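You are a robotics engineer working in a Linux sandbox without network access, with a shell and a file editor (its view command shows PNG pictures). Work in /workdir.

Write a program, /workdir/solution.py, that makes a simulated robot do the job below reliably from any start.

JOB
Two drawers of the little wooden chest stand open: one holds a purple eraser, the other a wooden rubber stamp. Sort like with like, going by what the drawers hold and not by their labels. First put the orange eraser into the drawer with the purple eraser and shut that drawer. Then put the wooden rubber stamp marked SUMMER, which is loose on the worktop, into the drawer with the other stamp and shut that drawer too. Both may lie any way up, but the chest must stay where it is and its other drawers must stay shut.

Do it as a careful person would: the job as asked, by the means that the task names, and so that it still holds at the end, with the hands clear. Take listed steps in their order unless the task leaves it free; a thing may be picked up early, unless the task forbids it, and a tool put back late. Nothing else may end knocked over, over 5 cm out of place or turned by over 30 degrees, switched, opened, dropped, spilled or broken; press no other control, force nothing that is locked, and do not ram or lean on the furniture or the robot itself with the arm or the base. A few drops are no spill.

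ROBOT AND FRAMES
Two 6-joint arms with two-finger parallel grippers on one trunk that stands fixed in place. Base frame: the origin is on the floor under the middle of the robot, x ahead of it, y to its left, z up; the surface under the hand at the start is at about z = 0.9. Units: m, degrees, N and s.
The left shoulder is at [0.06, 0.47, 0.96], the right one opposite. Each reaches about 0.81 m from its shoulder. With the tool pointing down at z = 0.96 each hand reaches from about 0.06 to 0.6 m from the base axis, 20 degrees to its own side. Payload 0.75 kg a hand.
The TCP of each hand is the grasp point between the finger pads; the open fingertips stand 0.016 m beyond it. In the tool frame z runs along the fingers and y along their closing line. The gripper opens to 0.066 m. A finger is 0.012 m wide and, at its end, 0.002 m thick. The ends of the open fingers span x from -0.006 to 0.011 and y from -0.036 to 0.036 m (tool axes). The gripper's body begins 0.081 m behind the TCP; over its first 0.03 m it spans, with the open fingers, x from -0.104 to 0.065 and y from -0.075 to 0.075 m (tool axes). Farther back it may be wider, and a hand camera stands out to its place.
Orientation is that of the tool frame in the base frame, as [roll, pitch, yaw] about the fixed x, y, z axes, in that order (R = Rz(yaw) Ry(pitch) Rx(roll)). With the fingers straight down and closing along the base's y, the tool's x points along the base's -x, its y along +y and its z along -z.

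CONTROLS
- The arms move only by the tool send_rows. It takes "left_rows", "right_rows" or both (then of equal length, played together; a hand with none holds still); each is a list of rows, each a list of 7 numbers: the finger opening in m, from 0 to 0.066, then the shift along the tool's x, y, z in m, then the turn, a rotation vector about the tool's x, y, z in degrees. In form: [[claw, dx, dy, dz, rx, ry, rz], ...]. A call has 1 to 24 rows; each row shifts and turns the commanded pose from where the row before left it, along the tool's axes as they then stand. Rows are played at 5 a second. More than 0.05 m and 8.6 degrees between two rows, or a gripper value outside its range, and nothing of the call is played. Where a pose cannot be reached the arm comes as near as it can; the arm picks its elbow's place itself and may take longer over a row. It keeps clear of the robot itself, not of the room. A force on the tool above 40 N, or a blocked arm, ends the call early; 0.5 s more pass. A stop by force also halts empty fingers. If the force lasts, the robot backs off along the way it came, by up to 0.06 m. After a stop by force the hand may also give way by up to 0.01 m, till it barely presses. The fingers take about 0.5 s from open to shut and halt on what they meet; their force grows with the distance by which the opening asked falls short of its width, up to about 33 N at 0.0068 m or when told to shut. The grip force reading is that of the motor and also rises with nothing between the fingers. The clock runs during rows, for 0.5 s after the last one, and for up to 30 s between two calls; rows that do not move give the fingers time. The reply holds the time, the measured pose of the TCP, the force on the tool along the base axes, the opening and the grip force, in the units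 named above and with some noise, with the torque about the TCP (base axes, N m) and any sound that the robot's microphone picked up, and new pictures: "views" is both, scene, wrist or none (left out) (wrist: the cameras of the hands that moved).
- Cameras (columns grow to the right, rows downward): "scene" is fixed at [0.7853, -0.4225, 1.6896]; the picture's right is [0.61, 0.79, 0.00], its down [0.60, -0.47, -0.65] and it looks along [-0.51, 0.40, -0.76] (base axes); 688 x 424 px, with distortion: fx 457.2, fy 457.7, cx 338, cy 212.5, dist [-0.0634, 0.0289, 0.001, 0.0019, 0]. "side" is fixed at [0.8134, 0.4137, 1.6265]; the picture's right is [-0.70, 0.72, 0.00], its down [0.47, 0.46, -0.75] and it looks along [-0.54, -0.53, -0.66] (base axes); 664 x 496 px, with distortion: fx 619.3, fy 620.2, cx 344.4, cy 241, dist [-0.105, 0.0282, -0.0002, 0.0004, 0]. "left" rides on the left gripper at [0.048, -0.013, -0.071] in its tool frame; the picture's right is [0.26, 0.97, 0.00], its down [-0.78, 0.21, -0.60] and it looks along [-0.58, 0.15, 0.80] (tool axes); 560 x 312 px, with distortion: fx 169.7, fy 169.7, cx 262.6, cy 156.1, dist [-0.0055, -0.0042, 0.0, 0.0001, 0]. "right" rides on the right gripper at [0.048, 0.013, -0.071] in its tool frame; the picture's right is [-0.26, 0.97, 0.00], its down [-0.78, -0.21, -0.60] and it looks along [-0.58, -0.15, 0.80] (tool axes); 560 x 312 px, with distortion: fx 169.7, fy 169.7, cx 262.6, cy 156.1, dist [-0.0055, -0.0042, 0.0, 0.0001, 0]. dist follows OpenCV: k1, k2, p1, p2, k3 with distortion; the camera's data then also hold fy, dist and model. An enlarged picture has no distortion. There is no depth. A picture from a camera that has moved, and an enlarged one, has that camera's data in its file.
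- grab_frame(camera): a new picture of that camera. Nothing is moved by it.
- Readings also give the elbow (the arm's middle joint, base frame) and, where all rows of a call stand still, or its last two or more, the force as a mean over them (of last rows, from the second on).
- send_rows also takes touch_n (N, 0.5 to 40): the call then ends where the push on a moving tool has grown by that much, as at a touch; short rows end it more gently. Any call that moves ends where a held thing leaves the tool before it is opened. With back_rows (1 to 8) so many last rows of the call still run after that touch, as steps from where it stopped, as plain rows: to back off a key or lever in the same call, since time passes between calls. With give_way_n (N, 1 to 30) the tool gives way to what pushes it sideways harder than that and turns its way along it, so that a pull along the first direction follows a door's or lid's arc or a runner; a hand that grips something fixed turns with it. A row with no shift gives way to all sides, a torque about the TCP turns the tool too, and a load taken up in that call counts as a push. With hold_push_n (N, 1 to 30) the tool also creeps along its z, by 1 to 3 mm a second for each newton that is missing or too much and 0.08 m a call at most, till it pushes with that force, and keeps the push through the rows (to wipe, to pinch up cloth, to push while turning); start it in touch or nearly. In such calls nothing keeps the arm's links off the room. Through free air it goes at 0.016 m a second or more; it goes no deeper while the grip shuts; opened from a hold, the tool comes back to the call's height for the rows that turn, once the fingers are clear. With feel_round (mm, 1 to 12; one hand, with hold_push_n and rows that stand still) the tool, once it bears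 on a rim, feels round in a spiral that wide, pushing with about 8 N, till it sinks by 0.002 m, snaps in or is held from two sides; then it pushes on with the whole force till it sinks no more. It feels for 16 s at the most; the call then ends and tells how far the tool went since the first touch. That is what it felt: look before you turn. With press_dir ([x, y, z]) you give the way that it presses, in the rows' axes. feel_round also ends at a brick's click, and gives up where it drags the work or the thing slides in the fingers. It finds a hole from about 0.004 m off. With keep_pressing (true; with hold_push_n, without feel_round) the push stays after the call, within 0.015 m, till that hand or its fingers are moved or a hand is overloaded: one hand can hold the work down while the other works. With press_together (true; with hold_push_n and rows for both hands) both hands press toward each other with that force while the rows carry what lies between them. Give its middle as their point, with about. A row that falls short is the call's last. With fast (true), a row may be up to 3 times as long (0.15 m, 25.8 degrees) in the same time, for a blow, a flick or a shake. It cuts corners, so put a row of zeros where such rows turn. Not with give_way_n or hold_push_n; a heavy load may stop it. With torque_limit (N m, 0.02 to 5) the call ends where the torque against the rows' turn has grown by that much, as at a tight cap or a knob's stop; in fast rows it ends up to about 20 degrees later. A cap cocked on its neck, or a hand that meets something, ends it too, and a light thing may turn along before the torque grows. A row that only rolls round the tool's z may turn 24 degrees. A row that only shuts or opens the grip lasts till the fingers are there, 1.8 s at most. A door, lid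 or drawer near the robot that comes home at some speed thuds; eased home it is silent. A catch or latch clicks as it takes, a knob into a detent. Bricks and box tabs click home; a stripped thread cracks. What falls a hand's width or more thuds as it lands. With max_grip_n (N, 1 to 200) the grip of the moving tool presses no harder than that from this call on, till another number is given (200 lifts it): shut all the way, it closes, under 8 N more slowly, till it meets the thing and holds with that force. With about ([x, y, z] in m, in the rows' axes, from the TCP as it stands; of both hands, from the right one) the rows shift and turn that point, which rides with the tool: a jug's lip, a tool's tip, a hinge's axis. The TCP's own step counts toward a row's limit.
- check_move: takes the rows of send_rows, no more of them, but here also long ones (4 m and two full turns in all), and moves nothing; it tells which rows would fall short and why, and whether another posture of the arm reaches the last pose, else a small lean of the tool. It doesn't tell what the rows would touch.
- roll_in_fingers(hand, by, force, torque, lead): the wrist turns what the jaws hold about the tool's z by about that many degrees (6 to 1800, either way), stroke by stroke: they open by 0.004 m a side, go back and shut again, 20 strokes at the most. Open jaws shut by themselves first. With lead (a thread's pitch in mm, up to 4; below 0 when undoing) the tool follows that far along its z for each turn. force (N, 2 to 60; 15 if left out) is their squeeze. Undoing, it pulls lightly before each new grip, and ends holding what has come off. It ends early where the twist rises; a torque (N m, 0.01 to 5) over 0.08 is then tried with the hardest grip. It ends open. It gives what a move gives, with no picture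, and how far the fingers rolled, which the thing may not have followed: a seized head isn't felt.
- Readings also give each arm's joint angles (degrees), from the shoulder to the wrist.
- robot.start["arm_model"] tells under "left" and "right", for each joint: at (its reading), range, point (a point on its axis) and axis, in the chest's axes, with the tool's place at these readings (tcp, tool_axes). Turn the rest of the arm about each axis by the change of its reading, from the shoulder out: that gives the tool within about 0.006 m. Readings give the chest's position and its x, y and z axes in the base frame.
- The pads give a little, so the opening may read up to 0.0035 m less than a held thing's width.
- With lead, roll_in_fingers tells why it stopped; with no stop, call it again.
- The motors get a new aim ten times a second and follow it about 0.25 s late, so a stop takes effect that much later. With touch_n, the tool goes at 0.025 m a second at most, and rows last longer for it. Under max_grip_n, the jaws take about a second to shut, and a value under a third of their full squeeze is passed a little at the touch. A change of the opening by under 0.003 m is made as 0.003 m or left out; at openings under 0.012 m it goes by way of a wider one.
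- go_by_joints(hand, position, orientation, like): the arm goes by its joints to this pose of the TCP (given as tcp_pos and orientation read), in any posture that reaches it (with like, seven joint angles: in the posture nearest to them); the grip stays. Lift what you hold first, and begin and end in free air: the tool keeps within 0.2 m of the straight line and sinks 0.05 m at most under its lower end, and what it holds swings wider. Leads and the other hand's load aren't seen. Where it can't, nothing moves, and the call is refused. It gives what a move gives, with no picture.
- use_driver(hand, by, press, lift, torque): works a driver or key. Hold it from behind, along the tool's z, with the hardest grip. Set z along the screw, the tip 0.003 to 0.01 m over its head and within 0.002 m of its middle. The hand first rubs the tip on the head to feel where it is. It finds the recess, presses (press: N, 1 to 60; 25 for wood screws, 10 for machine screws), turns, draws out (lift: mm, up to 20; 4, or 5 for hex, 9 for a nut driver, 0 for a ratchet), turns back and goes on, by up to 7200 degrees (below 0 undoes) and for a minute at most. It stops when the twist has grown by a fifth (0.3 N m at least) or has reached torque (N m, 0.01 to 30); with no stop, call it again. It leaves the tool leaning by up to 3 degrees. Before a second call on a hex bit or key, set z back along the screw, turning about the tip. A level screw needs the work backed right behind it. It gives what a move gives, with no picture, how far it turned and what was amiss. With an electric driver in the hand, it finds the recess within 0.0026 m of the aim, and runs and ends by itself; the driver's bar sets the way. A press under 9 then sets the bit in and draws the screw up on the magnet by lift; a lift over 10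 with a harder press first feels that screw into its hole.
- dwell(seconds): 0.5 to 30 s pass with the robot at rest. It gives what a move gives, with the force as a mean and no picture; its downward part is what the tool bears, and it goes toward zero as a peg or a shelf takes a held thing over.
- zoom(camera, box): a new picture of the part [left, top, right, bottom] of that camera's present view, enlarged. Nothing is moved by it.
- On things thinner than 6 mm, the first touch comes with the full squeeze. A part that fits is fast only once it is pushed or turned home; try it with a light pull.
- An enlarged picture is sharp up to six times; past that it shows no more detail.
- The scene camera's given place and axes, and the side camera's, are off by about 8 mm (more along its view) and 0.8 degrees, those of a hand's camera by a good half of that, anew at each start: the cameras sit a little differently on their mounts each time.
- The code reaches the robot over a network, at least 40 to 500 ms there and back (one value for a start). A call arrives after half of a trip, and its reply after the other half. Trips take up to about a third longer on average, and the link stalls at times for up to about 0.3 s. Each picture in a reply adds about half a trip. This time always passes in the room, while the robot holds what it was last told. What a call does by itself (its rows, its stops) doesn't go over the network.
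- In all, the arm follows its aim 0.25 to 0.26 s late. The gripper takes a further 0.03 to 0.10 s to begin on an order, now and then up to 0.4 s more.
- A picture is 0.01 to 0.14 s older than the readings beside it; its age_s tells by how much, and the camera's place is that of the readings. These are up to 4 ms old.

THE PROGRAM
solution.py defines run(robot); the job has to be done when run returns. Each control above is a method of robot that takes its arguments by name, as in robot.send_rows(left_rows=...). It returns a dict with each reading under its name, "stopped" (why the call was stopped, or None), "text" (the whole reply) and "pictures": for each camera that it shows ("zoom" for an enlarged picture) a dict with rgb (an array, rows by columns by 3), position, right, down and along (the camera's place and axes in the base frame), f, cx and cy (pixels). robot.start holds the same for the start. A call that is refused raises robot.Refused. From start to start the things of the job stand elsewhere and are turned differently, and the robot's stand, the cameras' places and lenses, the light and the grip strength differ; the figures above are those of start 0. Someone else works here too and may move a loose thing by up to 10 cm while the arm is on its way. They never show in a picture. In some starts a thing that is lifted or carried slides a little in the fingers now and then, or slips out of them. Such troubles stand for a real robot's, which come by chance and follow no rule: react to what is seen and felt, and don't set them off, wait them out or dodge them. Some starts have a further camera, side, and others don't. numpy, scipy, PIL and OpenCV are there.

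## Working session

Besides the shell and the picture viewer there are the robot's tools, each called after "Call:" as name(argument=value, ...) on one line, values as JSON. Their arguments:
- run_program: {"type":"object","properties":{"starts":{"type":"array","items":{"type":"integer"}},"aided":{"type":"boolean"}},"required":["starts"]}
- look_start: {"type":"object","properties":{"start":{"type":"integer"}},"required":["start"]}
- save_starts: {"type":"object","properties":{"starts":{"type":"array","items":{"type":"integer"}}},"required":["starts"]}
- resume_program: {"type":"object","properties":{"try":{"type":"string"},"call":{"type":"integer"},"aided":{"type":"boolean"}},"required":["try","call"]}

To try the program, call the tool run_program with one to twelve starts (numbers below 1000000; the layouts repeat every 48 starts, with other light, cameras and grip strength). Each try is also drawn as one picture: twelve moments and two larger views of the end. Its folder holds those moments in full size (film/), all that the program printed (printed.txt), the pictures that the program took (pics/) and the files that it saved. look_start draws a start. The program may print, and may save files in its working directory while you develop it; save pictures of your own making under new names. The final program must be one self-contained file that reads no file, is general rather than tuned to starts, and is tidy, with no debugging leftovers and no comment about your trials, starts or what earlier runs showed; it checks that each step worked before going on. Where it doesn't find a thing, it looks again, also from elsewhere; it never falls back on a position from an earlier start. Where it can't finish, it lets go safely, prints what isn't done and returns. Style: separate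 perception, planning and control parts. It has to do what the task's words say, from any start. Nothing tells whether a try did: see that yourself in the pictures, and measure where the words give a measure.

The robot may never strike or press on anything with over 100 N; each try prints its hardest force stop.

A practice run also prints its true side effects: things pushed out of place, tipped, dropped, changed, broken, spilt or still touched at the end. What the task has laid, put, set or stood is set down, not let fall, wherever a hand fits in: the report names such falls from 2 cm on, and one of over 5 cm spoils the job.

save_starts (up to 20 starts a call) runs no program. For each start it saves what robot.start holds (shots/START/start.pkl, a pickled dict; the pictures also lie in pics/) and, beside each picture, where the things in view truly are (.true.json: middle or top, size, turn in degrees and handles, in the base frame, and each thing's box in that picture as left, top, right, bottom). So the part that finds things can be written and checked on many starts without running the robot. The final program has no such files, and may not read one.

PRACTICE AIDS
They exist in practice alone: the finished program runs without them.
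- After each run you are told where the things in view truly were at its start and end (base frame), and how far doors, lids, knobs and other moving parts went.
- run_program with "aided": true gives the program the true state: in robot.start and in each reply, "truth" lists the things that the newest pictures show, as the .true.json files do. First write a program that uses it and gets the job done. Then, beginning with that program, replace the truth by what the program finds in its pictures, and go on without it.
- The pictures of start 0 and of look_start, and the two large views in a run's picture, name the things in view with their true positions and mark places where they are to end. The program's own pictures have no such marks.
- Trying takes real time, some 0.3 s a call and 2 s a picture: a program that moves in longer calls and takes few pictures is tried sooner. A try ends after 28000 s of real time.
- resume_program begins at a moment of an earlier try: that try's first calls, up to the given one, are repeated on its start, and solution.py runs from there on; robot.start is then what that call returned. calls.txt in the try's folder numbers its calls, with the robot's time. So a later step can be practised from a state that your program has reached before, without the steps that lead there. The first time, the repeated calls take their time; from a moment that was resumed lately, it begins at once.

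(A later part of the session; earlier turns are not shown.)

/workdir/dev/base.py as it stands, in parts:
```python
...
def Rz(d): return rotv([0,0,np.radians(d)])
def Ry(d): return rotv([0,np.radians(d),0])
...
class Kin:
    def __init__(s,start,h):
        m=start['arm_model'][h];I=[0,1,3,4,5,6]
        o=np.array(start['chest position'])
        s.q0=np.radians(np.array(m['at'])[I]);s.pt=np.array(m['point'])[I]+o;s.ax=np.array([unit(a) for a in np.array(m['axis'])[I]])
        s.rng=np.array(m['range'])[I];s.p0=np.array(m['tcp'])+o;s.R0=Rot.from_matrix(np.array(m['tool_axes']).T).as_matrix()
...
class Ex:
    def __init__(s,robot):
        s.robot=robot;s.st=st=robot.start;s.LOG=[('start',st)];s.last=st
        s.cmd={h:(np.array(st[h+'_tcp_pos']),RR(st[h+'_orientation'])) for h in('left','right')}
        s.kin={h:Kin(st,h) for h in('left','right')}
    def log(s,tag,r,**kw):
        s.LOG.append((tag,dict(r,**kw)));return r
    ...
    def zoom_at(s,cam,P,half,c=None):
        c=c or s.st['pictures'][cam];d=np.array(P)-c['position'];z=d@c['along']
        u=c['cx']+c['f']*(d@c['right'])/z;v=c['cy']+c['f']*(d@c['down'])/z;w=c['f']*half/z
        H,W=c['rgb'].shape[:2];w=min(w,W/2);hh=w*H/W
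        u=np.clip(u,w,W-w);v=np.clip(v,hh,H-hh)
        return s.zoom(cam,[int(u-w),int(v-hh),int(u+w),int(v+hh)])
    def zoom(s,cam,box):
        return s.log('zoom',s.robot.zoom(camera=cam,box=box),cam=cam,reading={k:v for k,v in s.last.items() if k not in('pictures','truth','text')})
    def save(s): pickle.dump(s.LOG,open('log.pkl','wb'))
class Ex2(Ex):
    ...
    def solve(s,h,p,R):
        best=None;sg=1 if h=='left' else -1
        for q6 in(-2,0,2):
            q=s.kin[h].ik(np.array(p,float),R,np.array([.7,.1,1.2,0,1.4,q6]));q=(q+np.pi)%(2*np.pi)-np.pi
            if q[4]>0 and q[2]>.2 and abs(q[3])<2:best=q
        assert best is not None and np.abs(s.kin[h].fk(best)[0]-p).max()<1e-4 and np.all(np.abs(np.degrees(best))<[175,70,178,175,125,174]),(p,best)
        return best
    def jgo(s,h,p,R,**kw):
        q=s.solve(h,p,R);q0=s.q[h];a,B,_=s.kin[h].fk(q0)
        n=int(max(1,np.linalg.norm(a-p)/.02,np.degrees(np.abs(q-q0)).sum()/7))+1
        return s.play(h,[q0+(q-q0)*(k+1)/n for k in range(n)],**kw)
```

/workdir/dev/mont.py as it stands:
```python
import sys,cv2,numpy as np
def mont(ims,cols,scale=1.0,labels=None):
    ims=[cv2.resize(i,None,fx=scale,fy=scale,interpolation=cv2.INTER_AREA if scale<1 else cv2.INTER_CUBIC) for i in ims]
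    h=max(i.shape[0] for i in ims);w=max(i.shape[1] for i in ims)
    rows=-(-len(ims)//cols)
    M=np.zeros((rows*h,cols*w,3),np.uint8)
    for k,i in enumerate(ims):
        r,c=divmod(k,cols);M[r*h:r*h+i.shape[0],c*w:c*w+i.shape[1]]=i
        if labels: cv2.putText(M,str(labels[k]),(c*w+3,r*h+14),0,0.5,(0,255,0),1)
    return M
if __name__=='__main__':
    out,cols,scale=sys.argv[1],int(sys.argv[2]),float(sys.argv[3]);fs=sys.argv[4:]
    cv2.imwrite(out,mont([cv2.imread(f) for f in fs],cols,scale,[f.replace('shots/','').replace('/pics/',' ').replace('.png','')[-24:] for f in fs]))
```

View /tmp/m.png

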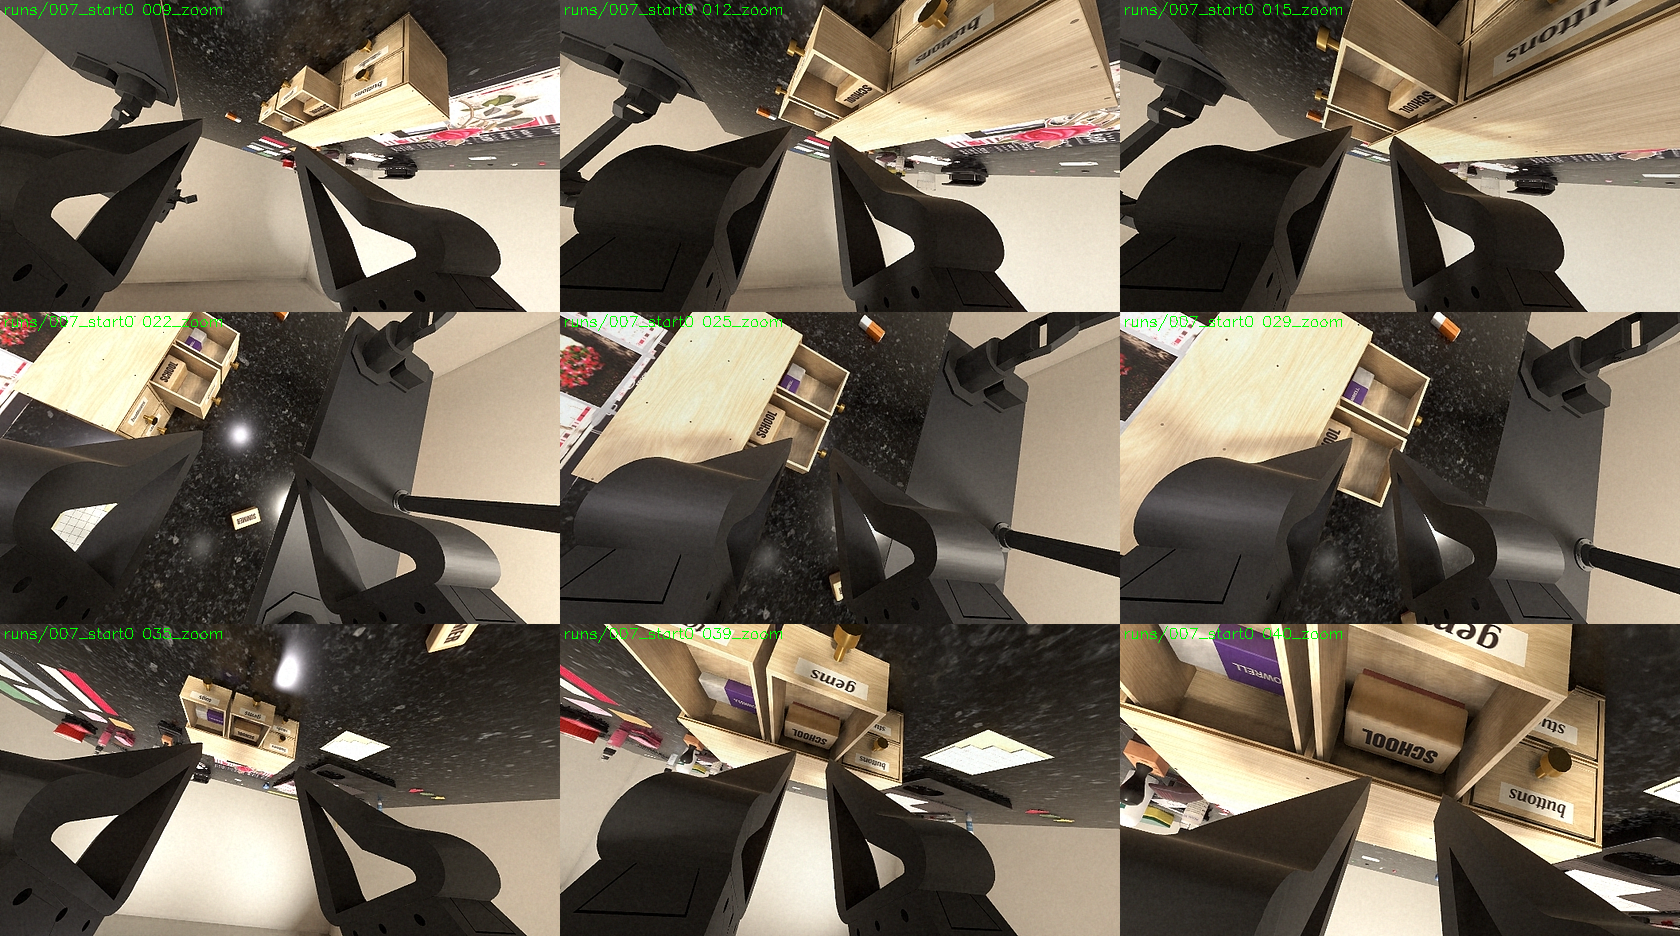

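```bash
mkdir -p /workdir/parts && cd /workdir && cat > parts/10_geometry.py <<'E'
"""Sorts the eraser and the stamp into the chest's open drawers and shuts them.

Parts: geometry, models, perception, planning, control, the job.
Lengths are in m and poses are 4x4 matrices. Angles are in radians, except for those given to turn().
"""
import cv2
import numpy as np
from scipy.spatial.transform import Rotation

MM = 1e-3
DEG = np.pi / 180
HANDS = ("left", "right")
TABLE_Z = 0.9
UP = np.array([0.0, 0.0, 1.0])


class Failure(Exception):
    """A step could not be done."""


# =============================================================================
# Geometry
# =============================================================================

def unit(v):
    v = np.asarray(v, float)
    return v / np.maximum(np.linalg.norm(v, axis=-1, keepdims=True), 1e-12)


def exp_rotation(vector):
    return Rotation.from_rotvec(vector).as_matrix()


def log_rotation(matrix):
    return Rotation.from_matrix(matrix).as_rotvec()


def pose(position=(0, 0, 0), rotation=np.eye(3)):
    """The pose, or stack of poses, with this position and rotation."""
    position, rotation = np.asarray(position, float), np.asarray(rotation, float)
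    result = np.zeros(np.broadcast_shapes(position.shape[:-1], rotation.shape[:-2]) + (4, 4))
    result[..., :3, :3], result[..., :3, 3], result[..., 3, 3] = rotation, position, 1
    return result


def turn(axis, degrees):
    """The pose, or stack of poses, that turns about the axis "x", "y" or "z"."""
    angle = np.asarray(degrees, float)[..., None] * DEG
    return pose(rotation=exp_rotation(angle * np.eye(3)["xyz".index(axis)]))


def shift(x=0.0, y=0.0, z=0.0):
    return pose(np.stack(np.broadcast_arrays(x, y, z), -1))


def inverse(frame):
    return np.linalg.inv(frame)


def carry(frame, points):
    """Points given in a frame (or in each of a stack of frames), in the frame's parent."""
    return np.asarray(points) @ np.swapaxes(frame[..., :3, :3], -1, -2) + frame[..., None, :3, 3]


def heading(frame):
    """The direction of the frame's x axis seen from above, in degrees."""
    return np.arctan2(frame[..., 1, 0], frame[..., 0, 0]) / DEG


def gap(a, b):
    """The distance and the angle between two poses."""
    return np.linalg.norm(a[:3, 3] - b[:3, 3]), np.linalg.norm(log_rotation(a[:3, :3].T @ b[:3, :3]))


def blend(a, b, share):
    """The pose that lies this share of the way from a to b."""
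    rotation = a[:3, :3] @ exp_rotation(share * log_rotation(a[:3, :3].T @ b[:3, :3]))
    return pose(a[:3, 3] + share * (b[:3, 3] - a[:3, 3]), rotation)


def box_corners(box):
    return np.stack(np.meshgrid(*np.transpose(box), indexing="ij"), -1).reshape(-1, 3)


def box_frame_points(box, step):
    """Points along the twelve edges of a box [low corner, high corner]."""
    low, high = np.asarray(box, float)
    axes = [np.linspace(a, b, int((b - a) / step) + 2) for a, b in zip(low, high)]
    grid = np.stack(np.meshgrid(*axes), -1).reshape(-1, 3)
    return grid[((grid == low) | (grid == high)).sum(1) >= 2]


def ray_depth(origin, rays, boxes):
    """How many of its lengths each ray goes before it enters one of the boxes."""
    if not len(boxes):
        return np.full(len(rays), np.inf)
    rays = np.where(np.abs(rays) < 1e-12, 1e-12, rays)
    crossings = (np.asarray(boxes)[None] - origin) / rays[:, None, None]
    enter, leave = crossings.min(2).max(-1), crossings.max(2).min(-1)
    return np.where((enter < leave) & (leave > 0), enter, np.inf).min(1)


def box_distance(points, boxes):
    """The distance of each point from the nearest box, below zero inside one."""
    points = np.asarray(points, np.float32)
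    nearest = np.full(points.shape[:-1], np.inf, np.float32)
    for low, high in np.asarray(boxes, np.float32):
        x, y, z = (np.abs(points[..., k] - (low[k] + high[k]) / 2) - (high[k] - low[k]) / 2 for k in range(3))
        outside = np.sqrt(np.maximum(x, 0) ** 2 + np.maximum(y, 0) ** 2 + np.maximum(z, 0) ** 2)
        nearest = np.minimum(nearest, outside + np.minimum(np.maximum(np.maximum(x, y), z), 0))
    return nearest


E
cat > parts/20_models.py <<'E'
# =============================================================================
# Models: the shapes of the chest, the things and the hand
# =============================================================================

class Shape:
    """Solid boxes and the straight edges that show on them.

    An edge is (start, end, lit): lit points from the edge into the face that is
    the brighter one, and is zero where that isn't known.
    """

    def __init__(self, boxes, edges, step):
        self.boxes = np.array(boxes, float).reshape(-1, 2, 3)
        points, tangents, lit_sides = [], [], []
        for start, end, lit in np.array(edges, float):
            count = max(2, int(np.linalg.norm(end - start) / step))
            points.append(start + (end - start) * (np.arange(count)[:, None] + 0.5) / count)
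            tangents.append(np.tile(unit(end - start), (count, 1)))
            lit_sides.append(np.tile(lit, (count, 1)))
        self.points, self.tangents, self.lit = map(np.concatenate, (points, tangents, lit_sides))


def box_edges(box):
    """The twelve edges of a box whose top is its brightest face."""
    (x0, y0, z0), (x1, y1, z1) = box
    ring = [(x0, y0), (x1, y0), (x1, y1), (x0, y1)]
    edges = []
    for a, b in zip(ring, ring[1:] + ring[:1]):
        inward = unit([a[1] - b[1], b[0] - a[0], 0])
        edges += [((*a, z1), (*b, z1), inward), ((*a, z0), (*b, z0), UP), ((*a, z0), (*a, z1), (0, 0, 0))]
    return edges


class Chest:
    """The chest. Its frame lies mid-front at its foot, with x into it and z up."""

    BODY = np.array([[0, -120, 0], [110, 120, 104]]) * MM
    COLUMNS = np.array([-78.67, 0.0, 78.67]) * MM      # the drawers' middles along y
    HALF, WALL, TRAVEL, LENGTH = 36 * MM, 3 * MM, 75 * MM, 102 * MM
    BOTTOM, FLOOR, RIM, CEILING = 55 * MM, 58 * MM, 98 * MM, 100 * MM
    ROW_PITCH, KNOB_Z, KNOB_RADIUS, KNOB_LENGTH = 50 * MM, 70 * MM, 7 * MM, 16 * MM

    def __init__(self, frame, out):
        self.frame = frame
        self.out = list(out)                           # how far each top drawer stands out

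    def drawer_boxes(self, column):
        y, front = self.COLUMNS[column], -self.out[column]
        back, inner = front + self.LENGTH, self.HALF - self.WALL
        return [((front, y - self.HALF, self.BOTTOM), (front + self.WALL, y + self.HALF, self.RIM)),
                ((front, y - self.HALF, self.BOTTOM), (back, y - inner, self.RIM)),
                ((front, y + inner, self.BOTTOM), (back, y + self.HALF, self.RIM)),
                ((front, y - self.HALF, self.BOTTOM), (back, y + self.HALF, self.FLOOR))]

    def knob_box(self, column, top_row=True):
        y, r = self.COLUMNS[column], self.KNOB_RADIUS
        front, z = (-self.out[column], self.KNOB_Z) if top_row else (0, self.KNOB_Z - self.ROW_PITCH)
        return (front - self.KNOB_LENGTH, y - r, z - r), (front, y + r, z + r)

    def drawer_edges(self, column):
        y, front = self.COLUMNS[column], -self.out[column]
        if self.out[column] < 4 * MM:
            return self.front_edges(y, front, 0)
        w, i, behind, rim, low = self.HALF, self.HALF - self.WALL, front + self.WALL, self.RIM, self.BOTTOM
        edges = [((front, y - w, rim), (front, y + w, rim), (1, 0, 0)),
                 ((behind, y - i, rim), (behind, y + i, rim), (-1, 0, 0)),
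                 ((front, y - w, low), (front, y + w, low), UP)]
        for s in (-1, 1):
            edges += [((front, y + s * w, rim), (0, y + s * w, rim), (0, -s, 0)),
                      ((behind, y + s * i, rim), (0, y + s * i, rim), (0, s, 0)),
                      ((front, y + s * w, low), (0, y + s * w, low), UP),
                      ((front, y + s * w, low), (front, y + s * w, rim), (0, 0, 0))]
        return edges

    def front_edges(self, y, x, drop):
        w, low, top = self.HALF, self.BOTTOM - drop, self.RIM - drop
        return [((x, y - w, top), (x, y + w, top), -UP), ((x, y - w, low), (x, y + w, low), UP),
                ((x, y - w, low), (x, y - w, top), (0, 1, 0)), ((x, y + w, low), (x, y + w, top), (0, -1, 0))]

    def solids(self):
        boxes = [self.BODY]
        for column in range(3):
            boxes += [self.knob_box(column), self.knob_box(column, top_row=False)]
            if self.out[column] > 1 * MM:
                boxes += self.drawer_boxes(column)
        return boxes

    def shape(self):
        edges = box_edges(self.BODY)
        for column, y in enumerate(self.COLUMNS):
            edges += self.drawer_edges(column) + self.front_edges(y, 0, self.ROW_PITCH)
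        return Shape(self.solids(), edges, 5 * MM)


class Gripper:
    """The hand's shape in the tool frame."""

    OPEN, TIP_Z, TIP_X = 0.066, 16 * MM, 3.3 * MM
    BODY = np.array([[[-35, -76, -112], [28, 76, -81]], [[-104, -25, -145], [-60, 25, -95]],
                     [[-121, -25, -145], [-104, 25, -112]], [[33, -26, -92], [65, 26, -65]],
                     [[-30, -30, -215], [30, 30, -112]]]) * MM

    @staticmethod
    def finger_section(opening, side, back):
        """The four corners of a finger's cross-section, this far back from its tip."""
        x = (-2 * MM - 0.39 * min(back, 0.07), 8.6 * MM + 0.22 * back if back < 0.056 else 0.031)
        y = (opening / 2 + 0.09 * back, opening / 2 + 2 * MM + min(0.49 * back, 0.028))
        return np.array([(a, side * b, Gripper.TIP_Z - back) for a in x for b in y])

    @staticmethod
    def finger_hulls(opening):
        return [np.concatenate([Gripper.finger_section(opening, side, back * MM) for back in part])
                for side in (-1, 1) for part in ((0, 55), (55, 62, 85))]


E
cat > parts/30_fit.py <<'E'
# =============================================================================
# Perception: fitting a shape's edges to a picture
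# =============================================================================

class View:
    """An undistorted picture and the pose that its camera is believed to have."""

    BINS = 24                                          # directions of an edge, from dark to bright

    def __init__(self, picture, frame=None):
        self.rgb = np.asarray(picture["rgb"], np.float32)
        self.f, self.centre = picture["f"], np.array([picture["cx"], picture["cy"]]) - 0.5
        self.size = np.array(self.rgb.shape[1::-1])
        self.frame = camera_frame(picture) if frame is None else frame
        self.blocked = np.zeros(self.rgb.shape[:2], np.uint8)
        light = 16 * np.sqrt(self.rgb.mean(2))
        warmth = np.clip(128 + 1.2 * (self.rgb[..., 0] - self.rgb[..., 2]) - 100, 0, 255)
        self.channels = cv2.GaussianBlur(np.dstack([light, warmth]), (0, 0), 0.7)
        self._lines = None

    def pixels(self, points):
        """Where points given in the camera's frame show."""
        return self.centre + self.f * points[..., :2] / np.maximum(points[..., 2:], 1e-3)

    def project(self, points):
        return self.pixels(carry(inverse(self.frame), points))

    def rays(self, pixels):
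        """The lines of sight through pixels, in the camera's frame."""
        flat = (np.asarray(pixels, float) - self.centre) / self.f
        return np.concatenate([flat, np.ones_like(flat[..., :1])], -1)

    def on_level(self, pixels, z):
        """Where the lines of sight through pixels meet the height z."""
        rays = self.rays(pixels) @ self.frame[:3, :3].T
        return self.frame[:3, 3] + rays * (z - self.frame[2, 3]) / np.minimum(rays[..., 2:], -1e-6)

    def index(self, pixels):
        whole = np.clip(np.rint(pixels), 0, self.size - 1).astype(int)
        return whole[..., 1], whole[..., 0]

    def free(self, pixels, border=3):
        inside = np.all((pixels >= border) & (pixels < self.size - border), -1)
        return inside & (self.blocked[self.index(pixels)] == 0)

    def outline(self, points):
        """The convex outline of points given in the camera's frame."""
        pixels = np.clip(self.pixels(np.c_[points[:, :2], np.maximum(points[:, 2], 5 * MM)]), -2e4, 2e4)
        return cv2.convexHull(np.rint(pixels).astype(np.int32))

    def block(self, points, margin):
        """Leaves out what lies behind the hull of these points (camera's frame), and a margin round it."""
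        hull = self.outline(points)
        cv2.fillConvexPoly(self.blocked, hull, 1)
        cv2.polylines(self.blocked, [hull], True, 1, max(1, int(2 * margin * self.f)))

    def lines(self):
        """The straight edges, as (normal, offset); and by direction and pixel the nearest one and its distance."""
        if self._lines is None:
            detector = cv2.createLineSegmentDetector()
            found = [detector.detect(np.clip(c, 0, 255).astype(np.uint8))[0] for c in np.moveaxis(self.channels, 2, 0)]
            ends = np.concatenate([np.zeros((0, 2, 2))] + [s.reshape(-1, 2, 2) for s in found if s is not None])
            ends = ends[np.linalg.norm(ends[:, 1] - ends[:, 0], axis=1) > 9]
            along = unit(ends[:, 1] - ends[:, 0])
            normals = np.c_[along[:, 1], -along[:, 0]]
            angles = np.arctan2(normals[:, 1], normals[:, 0])
            nearest = np.zeros((self.BINS,) + self.blocked.shape, np.int16)
            distance = np.full(nearest.shape, 1e3, np.float32)
            for k in range(self.BINS):
                drawn = np.zeros(self.blocked.shape, np.int32)
                for i in np.flatnonzero(np.cos(angles - 2 * np.pi * k / self.BINS) > np.cos(15 * DEG)):
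                    cv2.line(drawn, *(tuple(int(round(v)) for v in end) for end in ends[i]), int(i) + 1)
                drawn[self.blocked > 0] = 0
                if drawn.any():
                    distance[k], labels = cv2.distanceTransformWithLabels(
                        (drawn == 0).astype(np.uint8), cv2.DIST_L2, 5, labelType=cv2.DIST_LABEL_PIXEL)
                    nearest[k] = drawn[drawn > 0][labels - 1]
            lines = np.r_[[[1.0, 0, 0]], np.c_[normals, (normals * ends[:, 0]).sum(1)]]
            self._lines = lines, nearest, distance
        return self._lines


def camera_frame(picture):
    axes = np.column_stack([picture["right"], picture["down"], picture["along"]])
    return pose(picture["position"], Rotation.from_matrix(axes).as_matrix())


def freedom(frame, turns, shifts):
    """Ways in which something may be off: turns about and shifts along a frame's axes, by their spreads.

    Each column is a twist (rotation vector, shift of the origin) in the frame's parent.
    """
    turns = frame[:3, :3] * np.asarray(turns) * DEG
    return np.block([[turns, np.zeros((3, 3))],
                     [np.cross(frame[:3, 3], turns.T).T, frame[:3, :3] * np.asarray(shifts) * MM]])


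class Fit:
    """A shape's pose in a camera's frame, and how well the picture bears it out."""

    def __init__(self, frame, share=0.0, count=0, spread=None, surprise=np.inf):
        self.frame = frame
        self.share, self.count = share, count          # of the edge points in view, those that were found
        self.spread = np.eye(6) if spread is None else spread
        self.surprise = surprise                       # how far it lies from the guess, in spreads

    def doubt(self, point):
        """The largest spread of a point given in the camera's frame."""
        lever = np.c_[np.cross(np.eye(3), point).T, np.eye(3)]
        return np.sqrt(np.linalg.eigvalsh(lever @ self.spread @ lever.T)[-1])


class Fitter:
    """Finds a shape's pose in the camera's frame near a guess, within the given freedom."""

    def __init__(self, view, shape, guess, ways, hidden=None):
        self.view, self.shape, self.guess, self.hidden = view, shape, guess, hidden
        self.pivot = guess[:3, 3]
        ways = np.r_[ways[:3], ways[3:] + np.cross(ways[:3].T, self.pivot).T]
        self.ways = np.linalg.cholesky(ways @ ways.T + 1e-12 * np.eye(6))

    def frames(self, x):
        twist = x @ self.ways.T
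        return pose(self.pivot + twist[..., 3:], exp_rotation(twist[..., :3]) @ self.guess[:3, :3])

    def samples(self, frame):
        """The edge points in view, their normals in the picture (toward the bright side), and if that side is known."""
        view, shape = self.view, self.shape
        eye, seen = inverse(frame)[:3, 3], carry(frame, shape.points)
        pixels = view.pixels(seen)
        cores = shape.boxes + np.array([[1], [-1]]) * 0.2 * MM
        keep = (seen[:, 2] > 0.02) & view.free(pixels) & (ray_depth(eye, shape.points - eye, cores) > 1)
        if self.hidden is not None:
            keep &= ~self.hidden(seen)
        points, pixels = shape.points[keep], pixels[keep]
        along = unit(view.pixels(carry(frame, points + MM * shape.tangents[keep])) - pixels)
        normals = np.c_[-along[:, 1], along[:, 0]]
        side = ((view.pixels(carry(frame, points + MM * shape.lit[keep])) - pixels) * normals).sum(1)
        known = np.abs(side) > 1e-3
        solid = [np.isfinite(ray_depth(eye, view.rays(pixels + s * normals) @ frame[:3, :3], shape.boxes))
                 for s in (1.5, -1.5)]
        rim = solid[0] != solid[1]
        side = np.where(rim, np.where(solid[0], 1, -1), np.where(side < 0, -1, 1))
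        return points, normals * side[:, None], known | rim

    def step(self, x, seen, normals, errors, weights):
        """One Gauss-Newton step for each start x; also gives the information matrix."""
        flat = np.concatenate([normals, -(normals * seen[..., :2]).sum(-1, keepdims=True) / seen[..., 2:]], -1)
        by_point = self.view.f * flat / seen[..., 2:]
        lever = seen - self.frames(x)[..., None, :3, 3]
        slope = np.concatenate([np.cross(lever, by_point), by_point], -1) @ self.ways
        weighted = np.swapaxes(slope * weights[..., None], -1, -2)
        information = weighted @ slope + np.eye(6)
        return x - np.linalg.solve(information, weighted @ errors[..., None] + x[..., None])[..., 0], information

    def search(self, starts, keep=4):
        """Pulls many random starts onto the picture's straight edges; gives the best distinct results."""
        view = self.view
        points, normals, known = self.samples(self.guess)
        if len(points) < 8:
            return []
        rng = np.random.default_rng(0)
        chosen = rng.permutation(len(points))[:160]
        points, normals, known = points[chosen], normals[chosen], known[chosen]
        bins = np.rint(np.arctan2(normals[:, 1], normals[:, 0]) / (2 * np.pi) * view.BINS).astype(int) % view.BINS
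        other = np.where(known, bins, (bins + view.BINS // 2) % view.BINS)
        lines, nearest, distance = view.lines()
        x = rng.normal(size=(starts, 6)) * np.linspace(0, 1.5, starts)[:, None]
        for reach in (12, 9, 7, 5, 4, 3, 2.5, 2, 1.5, 1.5):
            seen = carry(self.frames(x), points)
            seen[..., 2] = np.maximum(seen[..., 2], 0.01)
            pixels = view.pixels(seen)
            row, column = view.index(pixels)
            best = np.where(distance[bins, row, column] <= distance[other, row, column], bins, other)
            line = lines[nearest[best, row, column]]
            errors = (line[..., :2] * pixels).sum(-1) - line[..., 2]
            misses = np.maximum(np.abs(errors), distance[best, row, column] - 1)
            weights = view.free(pixels) / (1 + (misses / reach) ** 2) ** 2
            x = self.step(x, seen, line[..., :2], errors, weights / reach ** 2 * 2)[0]
        results = []
        for k in np.argsort(0.002 * (x ** 2).sum(1) - weights.mean(1)):
            if all(np.abs(pixels[k] - pixels[j]).mean() > 1.0 for j in results):
                results.append(k)
                if len(results) == keep:
                    break
        return x[results]

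    def edges_near(self, pixels, normals, known, reach):
        """For each point, how far along its normal the picture's edge lies, and whether there is one."""
        offsets = np.arange(-reach - 1, reach + 1.01, 0.5)
        along = np.c_[-normals[:, 1], normals[:, 0]]
        profile = 0
        for aside in (-2, -1, 0, 1, 2):
            at = ((pixels + aside * along)[:, None] + offsets[:, None] * normals[:, None]).astype(np.float32)
            profile = profile + cv2.remap(self.view.channels, at[..., 0], at[..., 1], cv2.INTER_LINEAR) / 5
        rise = profile[:, 2:] - profile[:, :-2]
        rise = np.where(known[:, None, None], rise, np.abs(rise)).max(-1)
        before, middle, after = rise[:, :-2], rise[:, 1:-1], rise[:, 2:]
        peaks = np.where((middle >= before) & (middle > after), middle, 0)
        k = (peaks / (1 + (offsets[2:-2] / reach) ** 2)).argmax(1)
        a, b, c = (np.take_along_axis(v, k[:, None], 1)[:, 0] for v in (before, middle, after))
        strong = np.take_along_axis(peaks, k[:, None], 1)[:, 0] > 3.0
        return offsets[2:-2][k] + 0.25 * (a - c) / np.minimum(a - 2 * b + c, -1e-6) * strong, strong

    def refine(self, x, reaches=(3, 2.5, 2, 2)):
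        """Fits the edges to a fraction of a pixel, starting from x."""
        for reach in reaches:
            frame = self.frames(x)
            points, normals, known = self.samples(frame)
            if len(points) < 8:
                return Fit(frame)
            pixels = self.view.pixels(carry(frame, points))
            offsets, strong = self.edges_near(pixels, normals, known, reach)
            goals = (pixels * normals).sum(1) + offsets
            for _ in range(3):
                seen = carry(self.frames(x), points)
                errors = (self.view.pixels(seen) * normals).sum(1) - goals
                weights = strong / (1 + (errors / (0.4 * reach)) ** 2) ** 2
                x, information = self.step(x, seen, normals, errors, weights)
        frame = self.frames(x)
        ways = np.r_[self.ways[:3], self.ways[3:] - np.cross(self.ways[:3].T, frame[:3, 3]).T]
        return Fit(frame, weights.mean(), weights.sum(), ways @ np.linalg.inv(information) @ ways.T, np.linalg.norm(x))

    def best(self, starts=200):
        fits = [self.refine(x) for x in [np.zeros(6), *self.search(starts)]]
        return max(fits, key=lambda fit: fit.share - 0.002 * fit.surprise ** 2)


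E
cat > dev/load.py <<'E'
import glob,sys,pickle,time,json
sys.path.insert(0,'/workdir/dev')
from mont import mont
for _f in sorted(glob.glob('/workdir/parts/*.py')): exec(compile(open(_f).read(),_f,'exec'))
np.set_printoptions(suppress=True,linewidth=170)
def toolof(r,h): return pose(r[h+'_tcp_pos'],Rotation.from_euler('xyz',r[h+'_orientation'],degrees=True).as_matrix())
def draw(view,fitter,frame,sc=1,col=(0,0,255),im=None):
    if im is None:
        im=view.rgb[...,::-1].astype(np.uint8).copy();im[view.blocked>0]=im[view.blocked>0]//2+np.array([40,0,0],np.uint8)
        im=cv2.resize(im,None,fx=sc,fy=sc,interpolation=cv2.INTER_CUBIC)
    P,N,K=fitter.samples(frame)
    if len(P):
        U=view.pixels(carry(frame,P));o,s=fitter.edges_near(U,N,K,2)
        for u,a,b in zip(U,o,s):cv2.circle(im,tuple(int(v) for v in np.rint((u+.5)*sc-.5)),1,(0,200,0) if b and abs(a)<1 else col,-1)
    return im
E
cat > dev/t1.py <<'E'
exec(open('/workdir/dev/load.py').read())
ims=[]
for run,cy in(('007_start0',.05),('007_start10',-.05)):
    L=pickle.load(open(f'runs/{run}/log.pkl','rb'));ch=Chest(shift(.545,cy,.9),[.075,.075,0]);sh=ch.shape()
    for t,r in L:
        if t!='zoom' or r['cam']=='scene':continue
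        h=r['cam'];t0=time.time();v=View(r['pictures']['zoom']);T=toolof(r['reading'],h);M=inverse(v.frame)@T
        for hull in Gripper.finger_hulls(r['reading'][h+'_grip_width']):v.block(carry(M,hull),.06)
        ft=Fitter(v,sh,inverse(v.frame)@ch.frame,freedom(M,[3,3,3],[7,7,7]));f=ft.best(300)
        Tt=ch.frame@inverse(f.frame)@M
        print(h[0],'f%d share %.2f n %3d sur %.1f doubt %.2f'%(v.f,f.share,f.count,f.surprise,1000*f.doubt(M[:3,3])),'dp',np.round(1000*(Tt-T)[:3,3],1),'dR',np.round(log_rotation(Tt[:3,:3]@T[:3,:3].T)/DEG,1),'tool',np.round(log_rotation(T[:3,:3].T@Tt[:3,:3])/DEG,1),'%.1fs'%(time.time()-t0))
        ims.append(draw(v,ft,f.frame))
cv2.imwrite('/tmp/m.png',mont([ims[i] for i in(0,4,5,8,11,15)],3))
E
python3 dev/t1.py
```

```text
l f142 share 0.70 n 369 sur 1.3 doubt 0.63 dp [ 2.6 -0.2  3.9] dR [-1.9  1.2  2.4] tool [-0.5 -1.7 -2.8] 0.4s
l f312 share 0.79 n 287 sur 1.3 doubt 0.47 dp [ 2.3 -0.1  3.9] dR [-2.   1.1  2.5] tool [-0.5 -1.8 -2.8] 0.3s
l f142 share 0.70 n 268 sur 1.3 doubt 0.23 dp [3.2 1.3 3.6] dR [-2.1  1.1  2.4] tool [-0.5 -1.9 -2.8] 0.3s
l f312 share 0.73 n 173 sur 1.3 doubt 0.24 dp [3.3 1.1 3.5] dR [-2.1  1.1  2.5] tool [-0.6 -1.9 -2.8] 0.3s
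l f142 share 0.75 n 176 sur 1.4 doubt 0.23 dp [3.9 1.4 3.8] dR [-2.   1.2  2.6] tool [-0.5 -1.8 -3. ] 0.3s
l f312 share 0.79 n 121 sur 1.4 doubt 0.13 dp [3.8 1.2 3.6] dR [-2.1  1.2  2.5] tool [-0.5 -1.8 -2.9] 0.2s
l f142 share 0.73 n 267 sur 1.4 doubt 0.92 dp [ 0.9 -2.   4.4] dR [-2.9  1.4  2. ] tool [-0.2  2.6 -2.7] 0.3s
l f312 share 0.74 n 134 sur 1.5 doubt 0.75 dp [ 0.8 -1.1  5.8] dR [-2.8  1.5  1.8] tool [-0.3  2.6 -2.7] 0.3s
l f142 share 0.89 n 200 sur 1.5 doubt 0.70 dp [ 2.3 -0.5  5.7] dR [-2.8  1.8  2. ] tool [-0.4  2.4 -3. ] 0.3s
l f312 share 0.95 n 143 sur 1.4 doubt 0.72 dp [ 1.7 -0.4  5.2] dR [-2.8  1.5  1.9] tool [-0.2  2.5 -2.7] 0.3s
l f142 share 0.90 n 165 sur 1.5 doubt 0.42 dp [ 2.5 -0.2  5.6] dR [-2.7  1.8  2.1] tool [-0.3  2.4 -3. ] 0.3s
l f312 share 0.93 n 115 sur 1.5 doubt 0.49 dp [ 2.1 -0.2  5.3] dR [-2.8  1.6  2. ] tool [-0.2  2.5 -2.9] 0.2s
l f142 share 0.70 n 304 sur 1.2 doubt 0.90 dp [ 0.   1.5 -4.1] dR [-2.   2.   0.7] tool [ 1.   2.  -1.8] 0.3s
l f312 share 0.82 n 352 sur 1.2 doubt 0.39 dp [-0.2  1.6 -3.8] dR [-2.   2.   0.8] tool [ 1.   2.  -1.9] 0.3s
l f142 share 0.87 n 239 sur 1.3 doubt 0.16 dp [ 0.4  2.3 -3.6] dR [-2.5  1.6  1.3] tool [ 1.1  1.7 -2.6] 0.3s
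l f312 share 0.83 n 163 sur 1.3 doubt 0.10 dp [ 0.5  2.4 -3.5] dR [-2.5  1.7  1.2] tool [ 1.1  1.7 -2.5] 0.3s
l f142 share 0.69 n 235 sur 1.4 doubt 0.21 dp [3.6 0.9 3.7] dR [-1.9  1.2  2.6] tool [-0.5 -1.7 -2.9] 0.3s
l f142 share 0.66 n 225 sur 1.3 doubt 0.22 dp [3.6 1.2 3.4] dR [-1.9  1.2  2.5] tool [-0.5 -1.7 -2.9] 0.3s
l f142 share 0.74 n 230 sur 1.3 doubt 0.26 dp [3.6 1.2 3.8] dR [-1.9  1.3  2.4] tool [-0.4 -1.6 -2.8] 0.3s
l f142 share 0.72 n 229 sur 1.4 doubt 0.24 dp [3.6 1.  3.8] dR [-1.9  1.3  2.5] tool [-0.5 -1.7 -2.9] 0.3s
l f142 share 0.69 n 240 sur 1.3 doubt 0.22 dp [3.4 0.8 3.2] dR [-1.9  1.2  2.6] tool [-0.4 -1.8 -2.9] 0.3s
l f142 share 0.71 n 232 sur 1.4 doubt 0.22 dp [3.6 1.1 3.6] dR [-1.9  1.3  2.5] tool [-0.5 -1.7 -2.9] 0.3s
r f142 share 0.62 n 274 sur 3.2 doubt 0.53 dp [ 8.1 19.3  1.2] dR [ 2.5  1.3 -1.5] tool [-0.3 -2.3  2.2] 0.3s
r f312 share 0.69 n 177 sur 3.1 doubt 0.81 dp [ 7.2 19.   3.9] dR [ 2.2  1.5 -1.5] tool [-0.5 -1.9  2.3] 0.3s
r f142 share 0.63 n 150 sur 3.1 doubt 0.39 dp [ 9.6 17.5  2.9] dR [ 2.5  1.7 -1.4] tool [-0.6 -2.1  2.4] 0.3s
r f312 share 0.69 n 107 sur 3.1 doubt 0.30 dp [ 9.6 17.4  3.6] dR [ 2.2  1.7 -1.3] tool [-0.7 -1.9  2.3] 0.3s
r f142 share 0.74 n 130 sur 3.0 doubt 0.19 dp [ 9.6 16.8  3.4] dR [ 2.2  2.  -1.3] tool [-0.8 -1.8  2.5] 0.3s
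r f312 share 0.64 n  75 sur 3.0 doubt 0.14 dp [ 9.6 16.7  3.5] dR [ 2.1  1.9 -1.2] tool [-0.8 -1.7  2.4] 0.3s
r f142 share 0.65 n 184 sur 2.3 doubt 0.79 dp [ -1.2   3.7 -13.9] dR [ 2.   1.8 -1.3] tool [0.7 1.7 2.3] 0.3s
r f312 share 0.79 n  95 sur 2.2 doubt 1.48 dp [ -3.6   3.4 -13.2] dR [ 1.7  1.2 -1.4] tool [0.2 1.5 2. ] 0.2s
r f142 share 0.62 n 137 sur 2.3 doubt 0.46 dp [ -0.8   0.7 -14.3] dR [ 2.4  1.7 -1.2] tool [0.7 2.1 2.3] 0.3s
r f312 share 0.76 n  93 sur 2.2 doubt 0.49 dp [ -1.3   0.9 -14. ] dR [ 2.   1.3 -1.2] tool [0.5 1.8 1.9] 0.2s
r f142 share 0.64 n 127 sur 2.3 doubt 0.22 dp [ -0.4   1.  -14.5] dR [ 2.1  1.7 -1.4] tool [0.6 1.8 2.4] 0.3s
r f312 share 0.74 n  64 sur 2.3 doubt 0.25 dp [ -0.4   0.8 -14.2] dR [ 2.2  1.6 -1.2] tool [0.6 1.9 2.2] 0.2s
r f142 share 0.59 n 257 sur 3.7 doubt 0.86 dp [21.9 -6.3 -8.6] dR [ 1.9  2.4 -0.6] tool [-1.1  2.4  1.7] 0.3s
r f312 share 0.71 n 311 sur 3.4 doubt 0.36 dp [20.6 -5.3 -8.4] dR [ 1.6  2.2 -0.6] tool [-0.8  2.2  1.5] 0.3s
r f142 share 0.70 n 227 sur 3.4 doubt 0.13 dp [20.7 -6.  -7.6] dR [ 2.1  1.9 -1. ] tool [-1.   2.   2.1] 0.3s
r f312 share 0.68 n 106 sur 3.4 doubt 0.10 dp [20.7 -5.8 -7.5] dR [ 2.  2. -1.] tool [-0.9  2.   2.1] 0.3s
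r f142 share 0.70 n 143 sur 3.0 doubt 0.23 dp [ 9.6 17.4  2.6] dR [ 2.2  1.9 -1.4] tool [-0.8 -1.9  2.5] 0.3s
r f142 share 0.72 n 149 sur 3.1 doubt 0.22 dp [10.3 17.3  2.7] dR [ 2.3  2.  -1.2] tool [-1.  -2.   2.5] 0.3s
r f142 share 0.69 n 125 sur 3.1 doubt 0.30 dp [ 9.4 18.   3.3] dR [ 2.   1.8 -1.5] tool [-0.5 -1.6  2.6] 0.3s
r f142 share 0.70 n 131 sur 3.1 doubt 0.29 dp [ 9.7 17.8  3.5] dR [ 1.9  1.8 -1.7] tool [-0.4 -1.6  2.7] 0.3s
r f142 share 0.72 n 141 sur 3.0 doubt 0.23 dp [ 9.5 17.5  2.6] dR [ 2.1  1.8 -1.4] tool [-0.8 -1.8  2.4] 0.3s
r f142 share 0.68 n 131 sur 3.1 doubt 0.24 dp [ 9.8 17.4  2.7] dR [ 2.1  1.9 -1.4] tool [-0.8 -1.8  2.5] 0.3s
```

View /tmp/m.png

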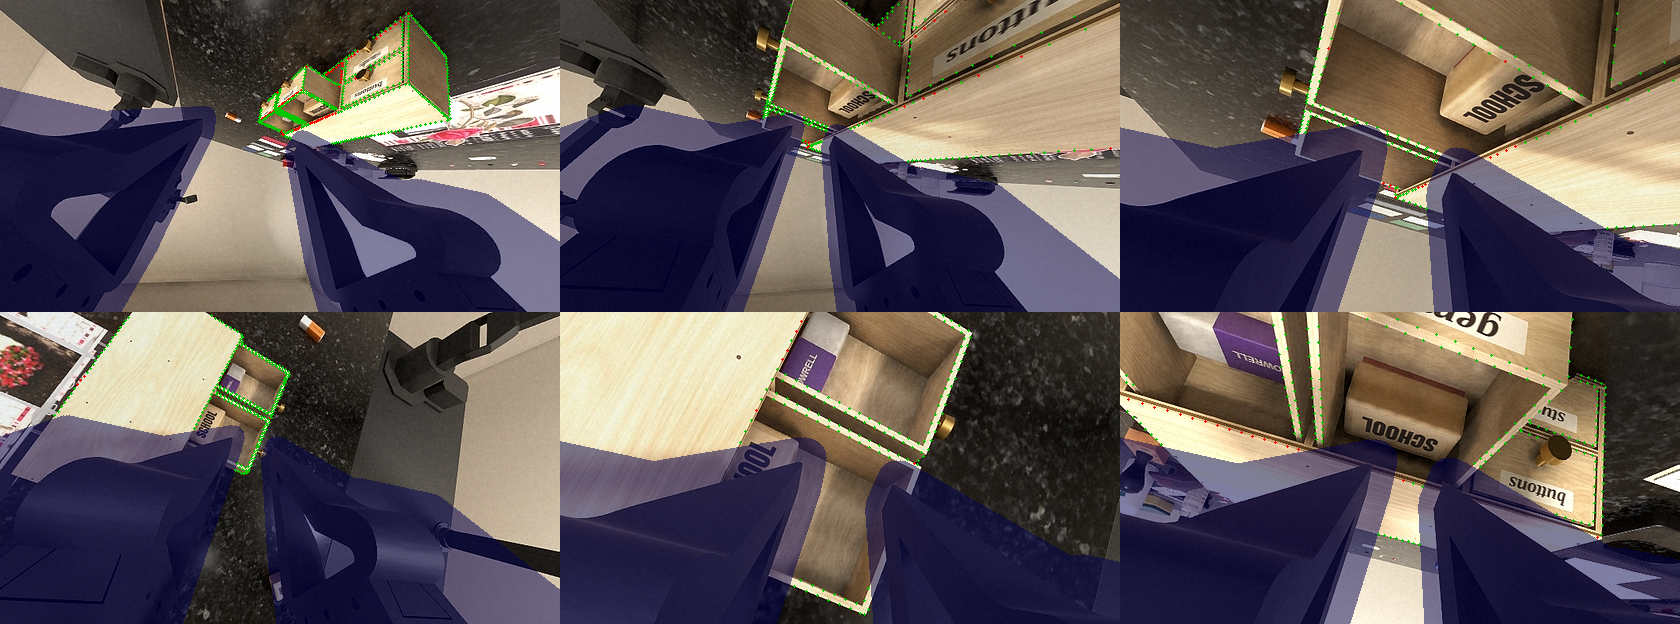

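```bash
cd /workdir
cat dev/base.py - > solution.py <<'E'
def run(robot):
    x=Ex2(robot)
    T=robot.start['truth']
    er=[t for t in T if t['name']=='eraser' and t['centre'][2]<.93][0];sp=[t for t in T if t['name']=='summer stamp'][0]
    x.LOG.append(('truth',dict(eraser=er,stamp=sp)))
    for h,sg,t in(('right',-1,er),('left',1,sp)):
        R=Rz(-20*sg)@Ry(-65)@D
        x.jgo(h,[.45,.33*sg,1.2],R);x.zoom(h,[120,70,400,226]);x.LOG[-1][1]['what']='fing'
        x.jgo(h,[.45,.33*sg,1.2],R,g=.025,rest=4);x.zoom(h,[120,70,400,226]);x.LOG[-1][1]['what']='fing'
    for t,n in((er,'eraser'),(sp,'stamp')):
        x.zoom_at('scene',t['centre'],.1);x.LOG[-1][1]['what']=n
    for h,sg,t,n in(('right',-1,er,'eraser'),('left',1,sp,'stamp')):
        c=np.array(t['centre']);rad=np.degrees(np.arctan2(c[1]-.47*sg,c[0]-.06));yaw=rad+(t['yaw']-rad+90)%180-90
        for d,tilt in((.15,25),(.11,15)):
            R=Rz(rad)@Ry(-tilt)@Rz(yaw-rad)@D
            try:x.jgo(h,c-R[:,2]*d,R)
            except AssertionError:continue
            x.zoom(h,[150,25,375,150]);x.LOG[-1][1]['what']=n
        x.jgo(h,[.3,.45*sg,1.15],D)
    x.save()
E
```

```text
(no output)
```

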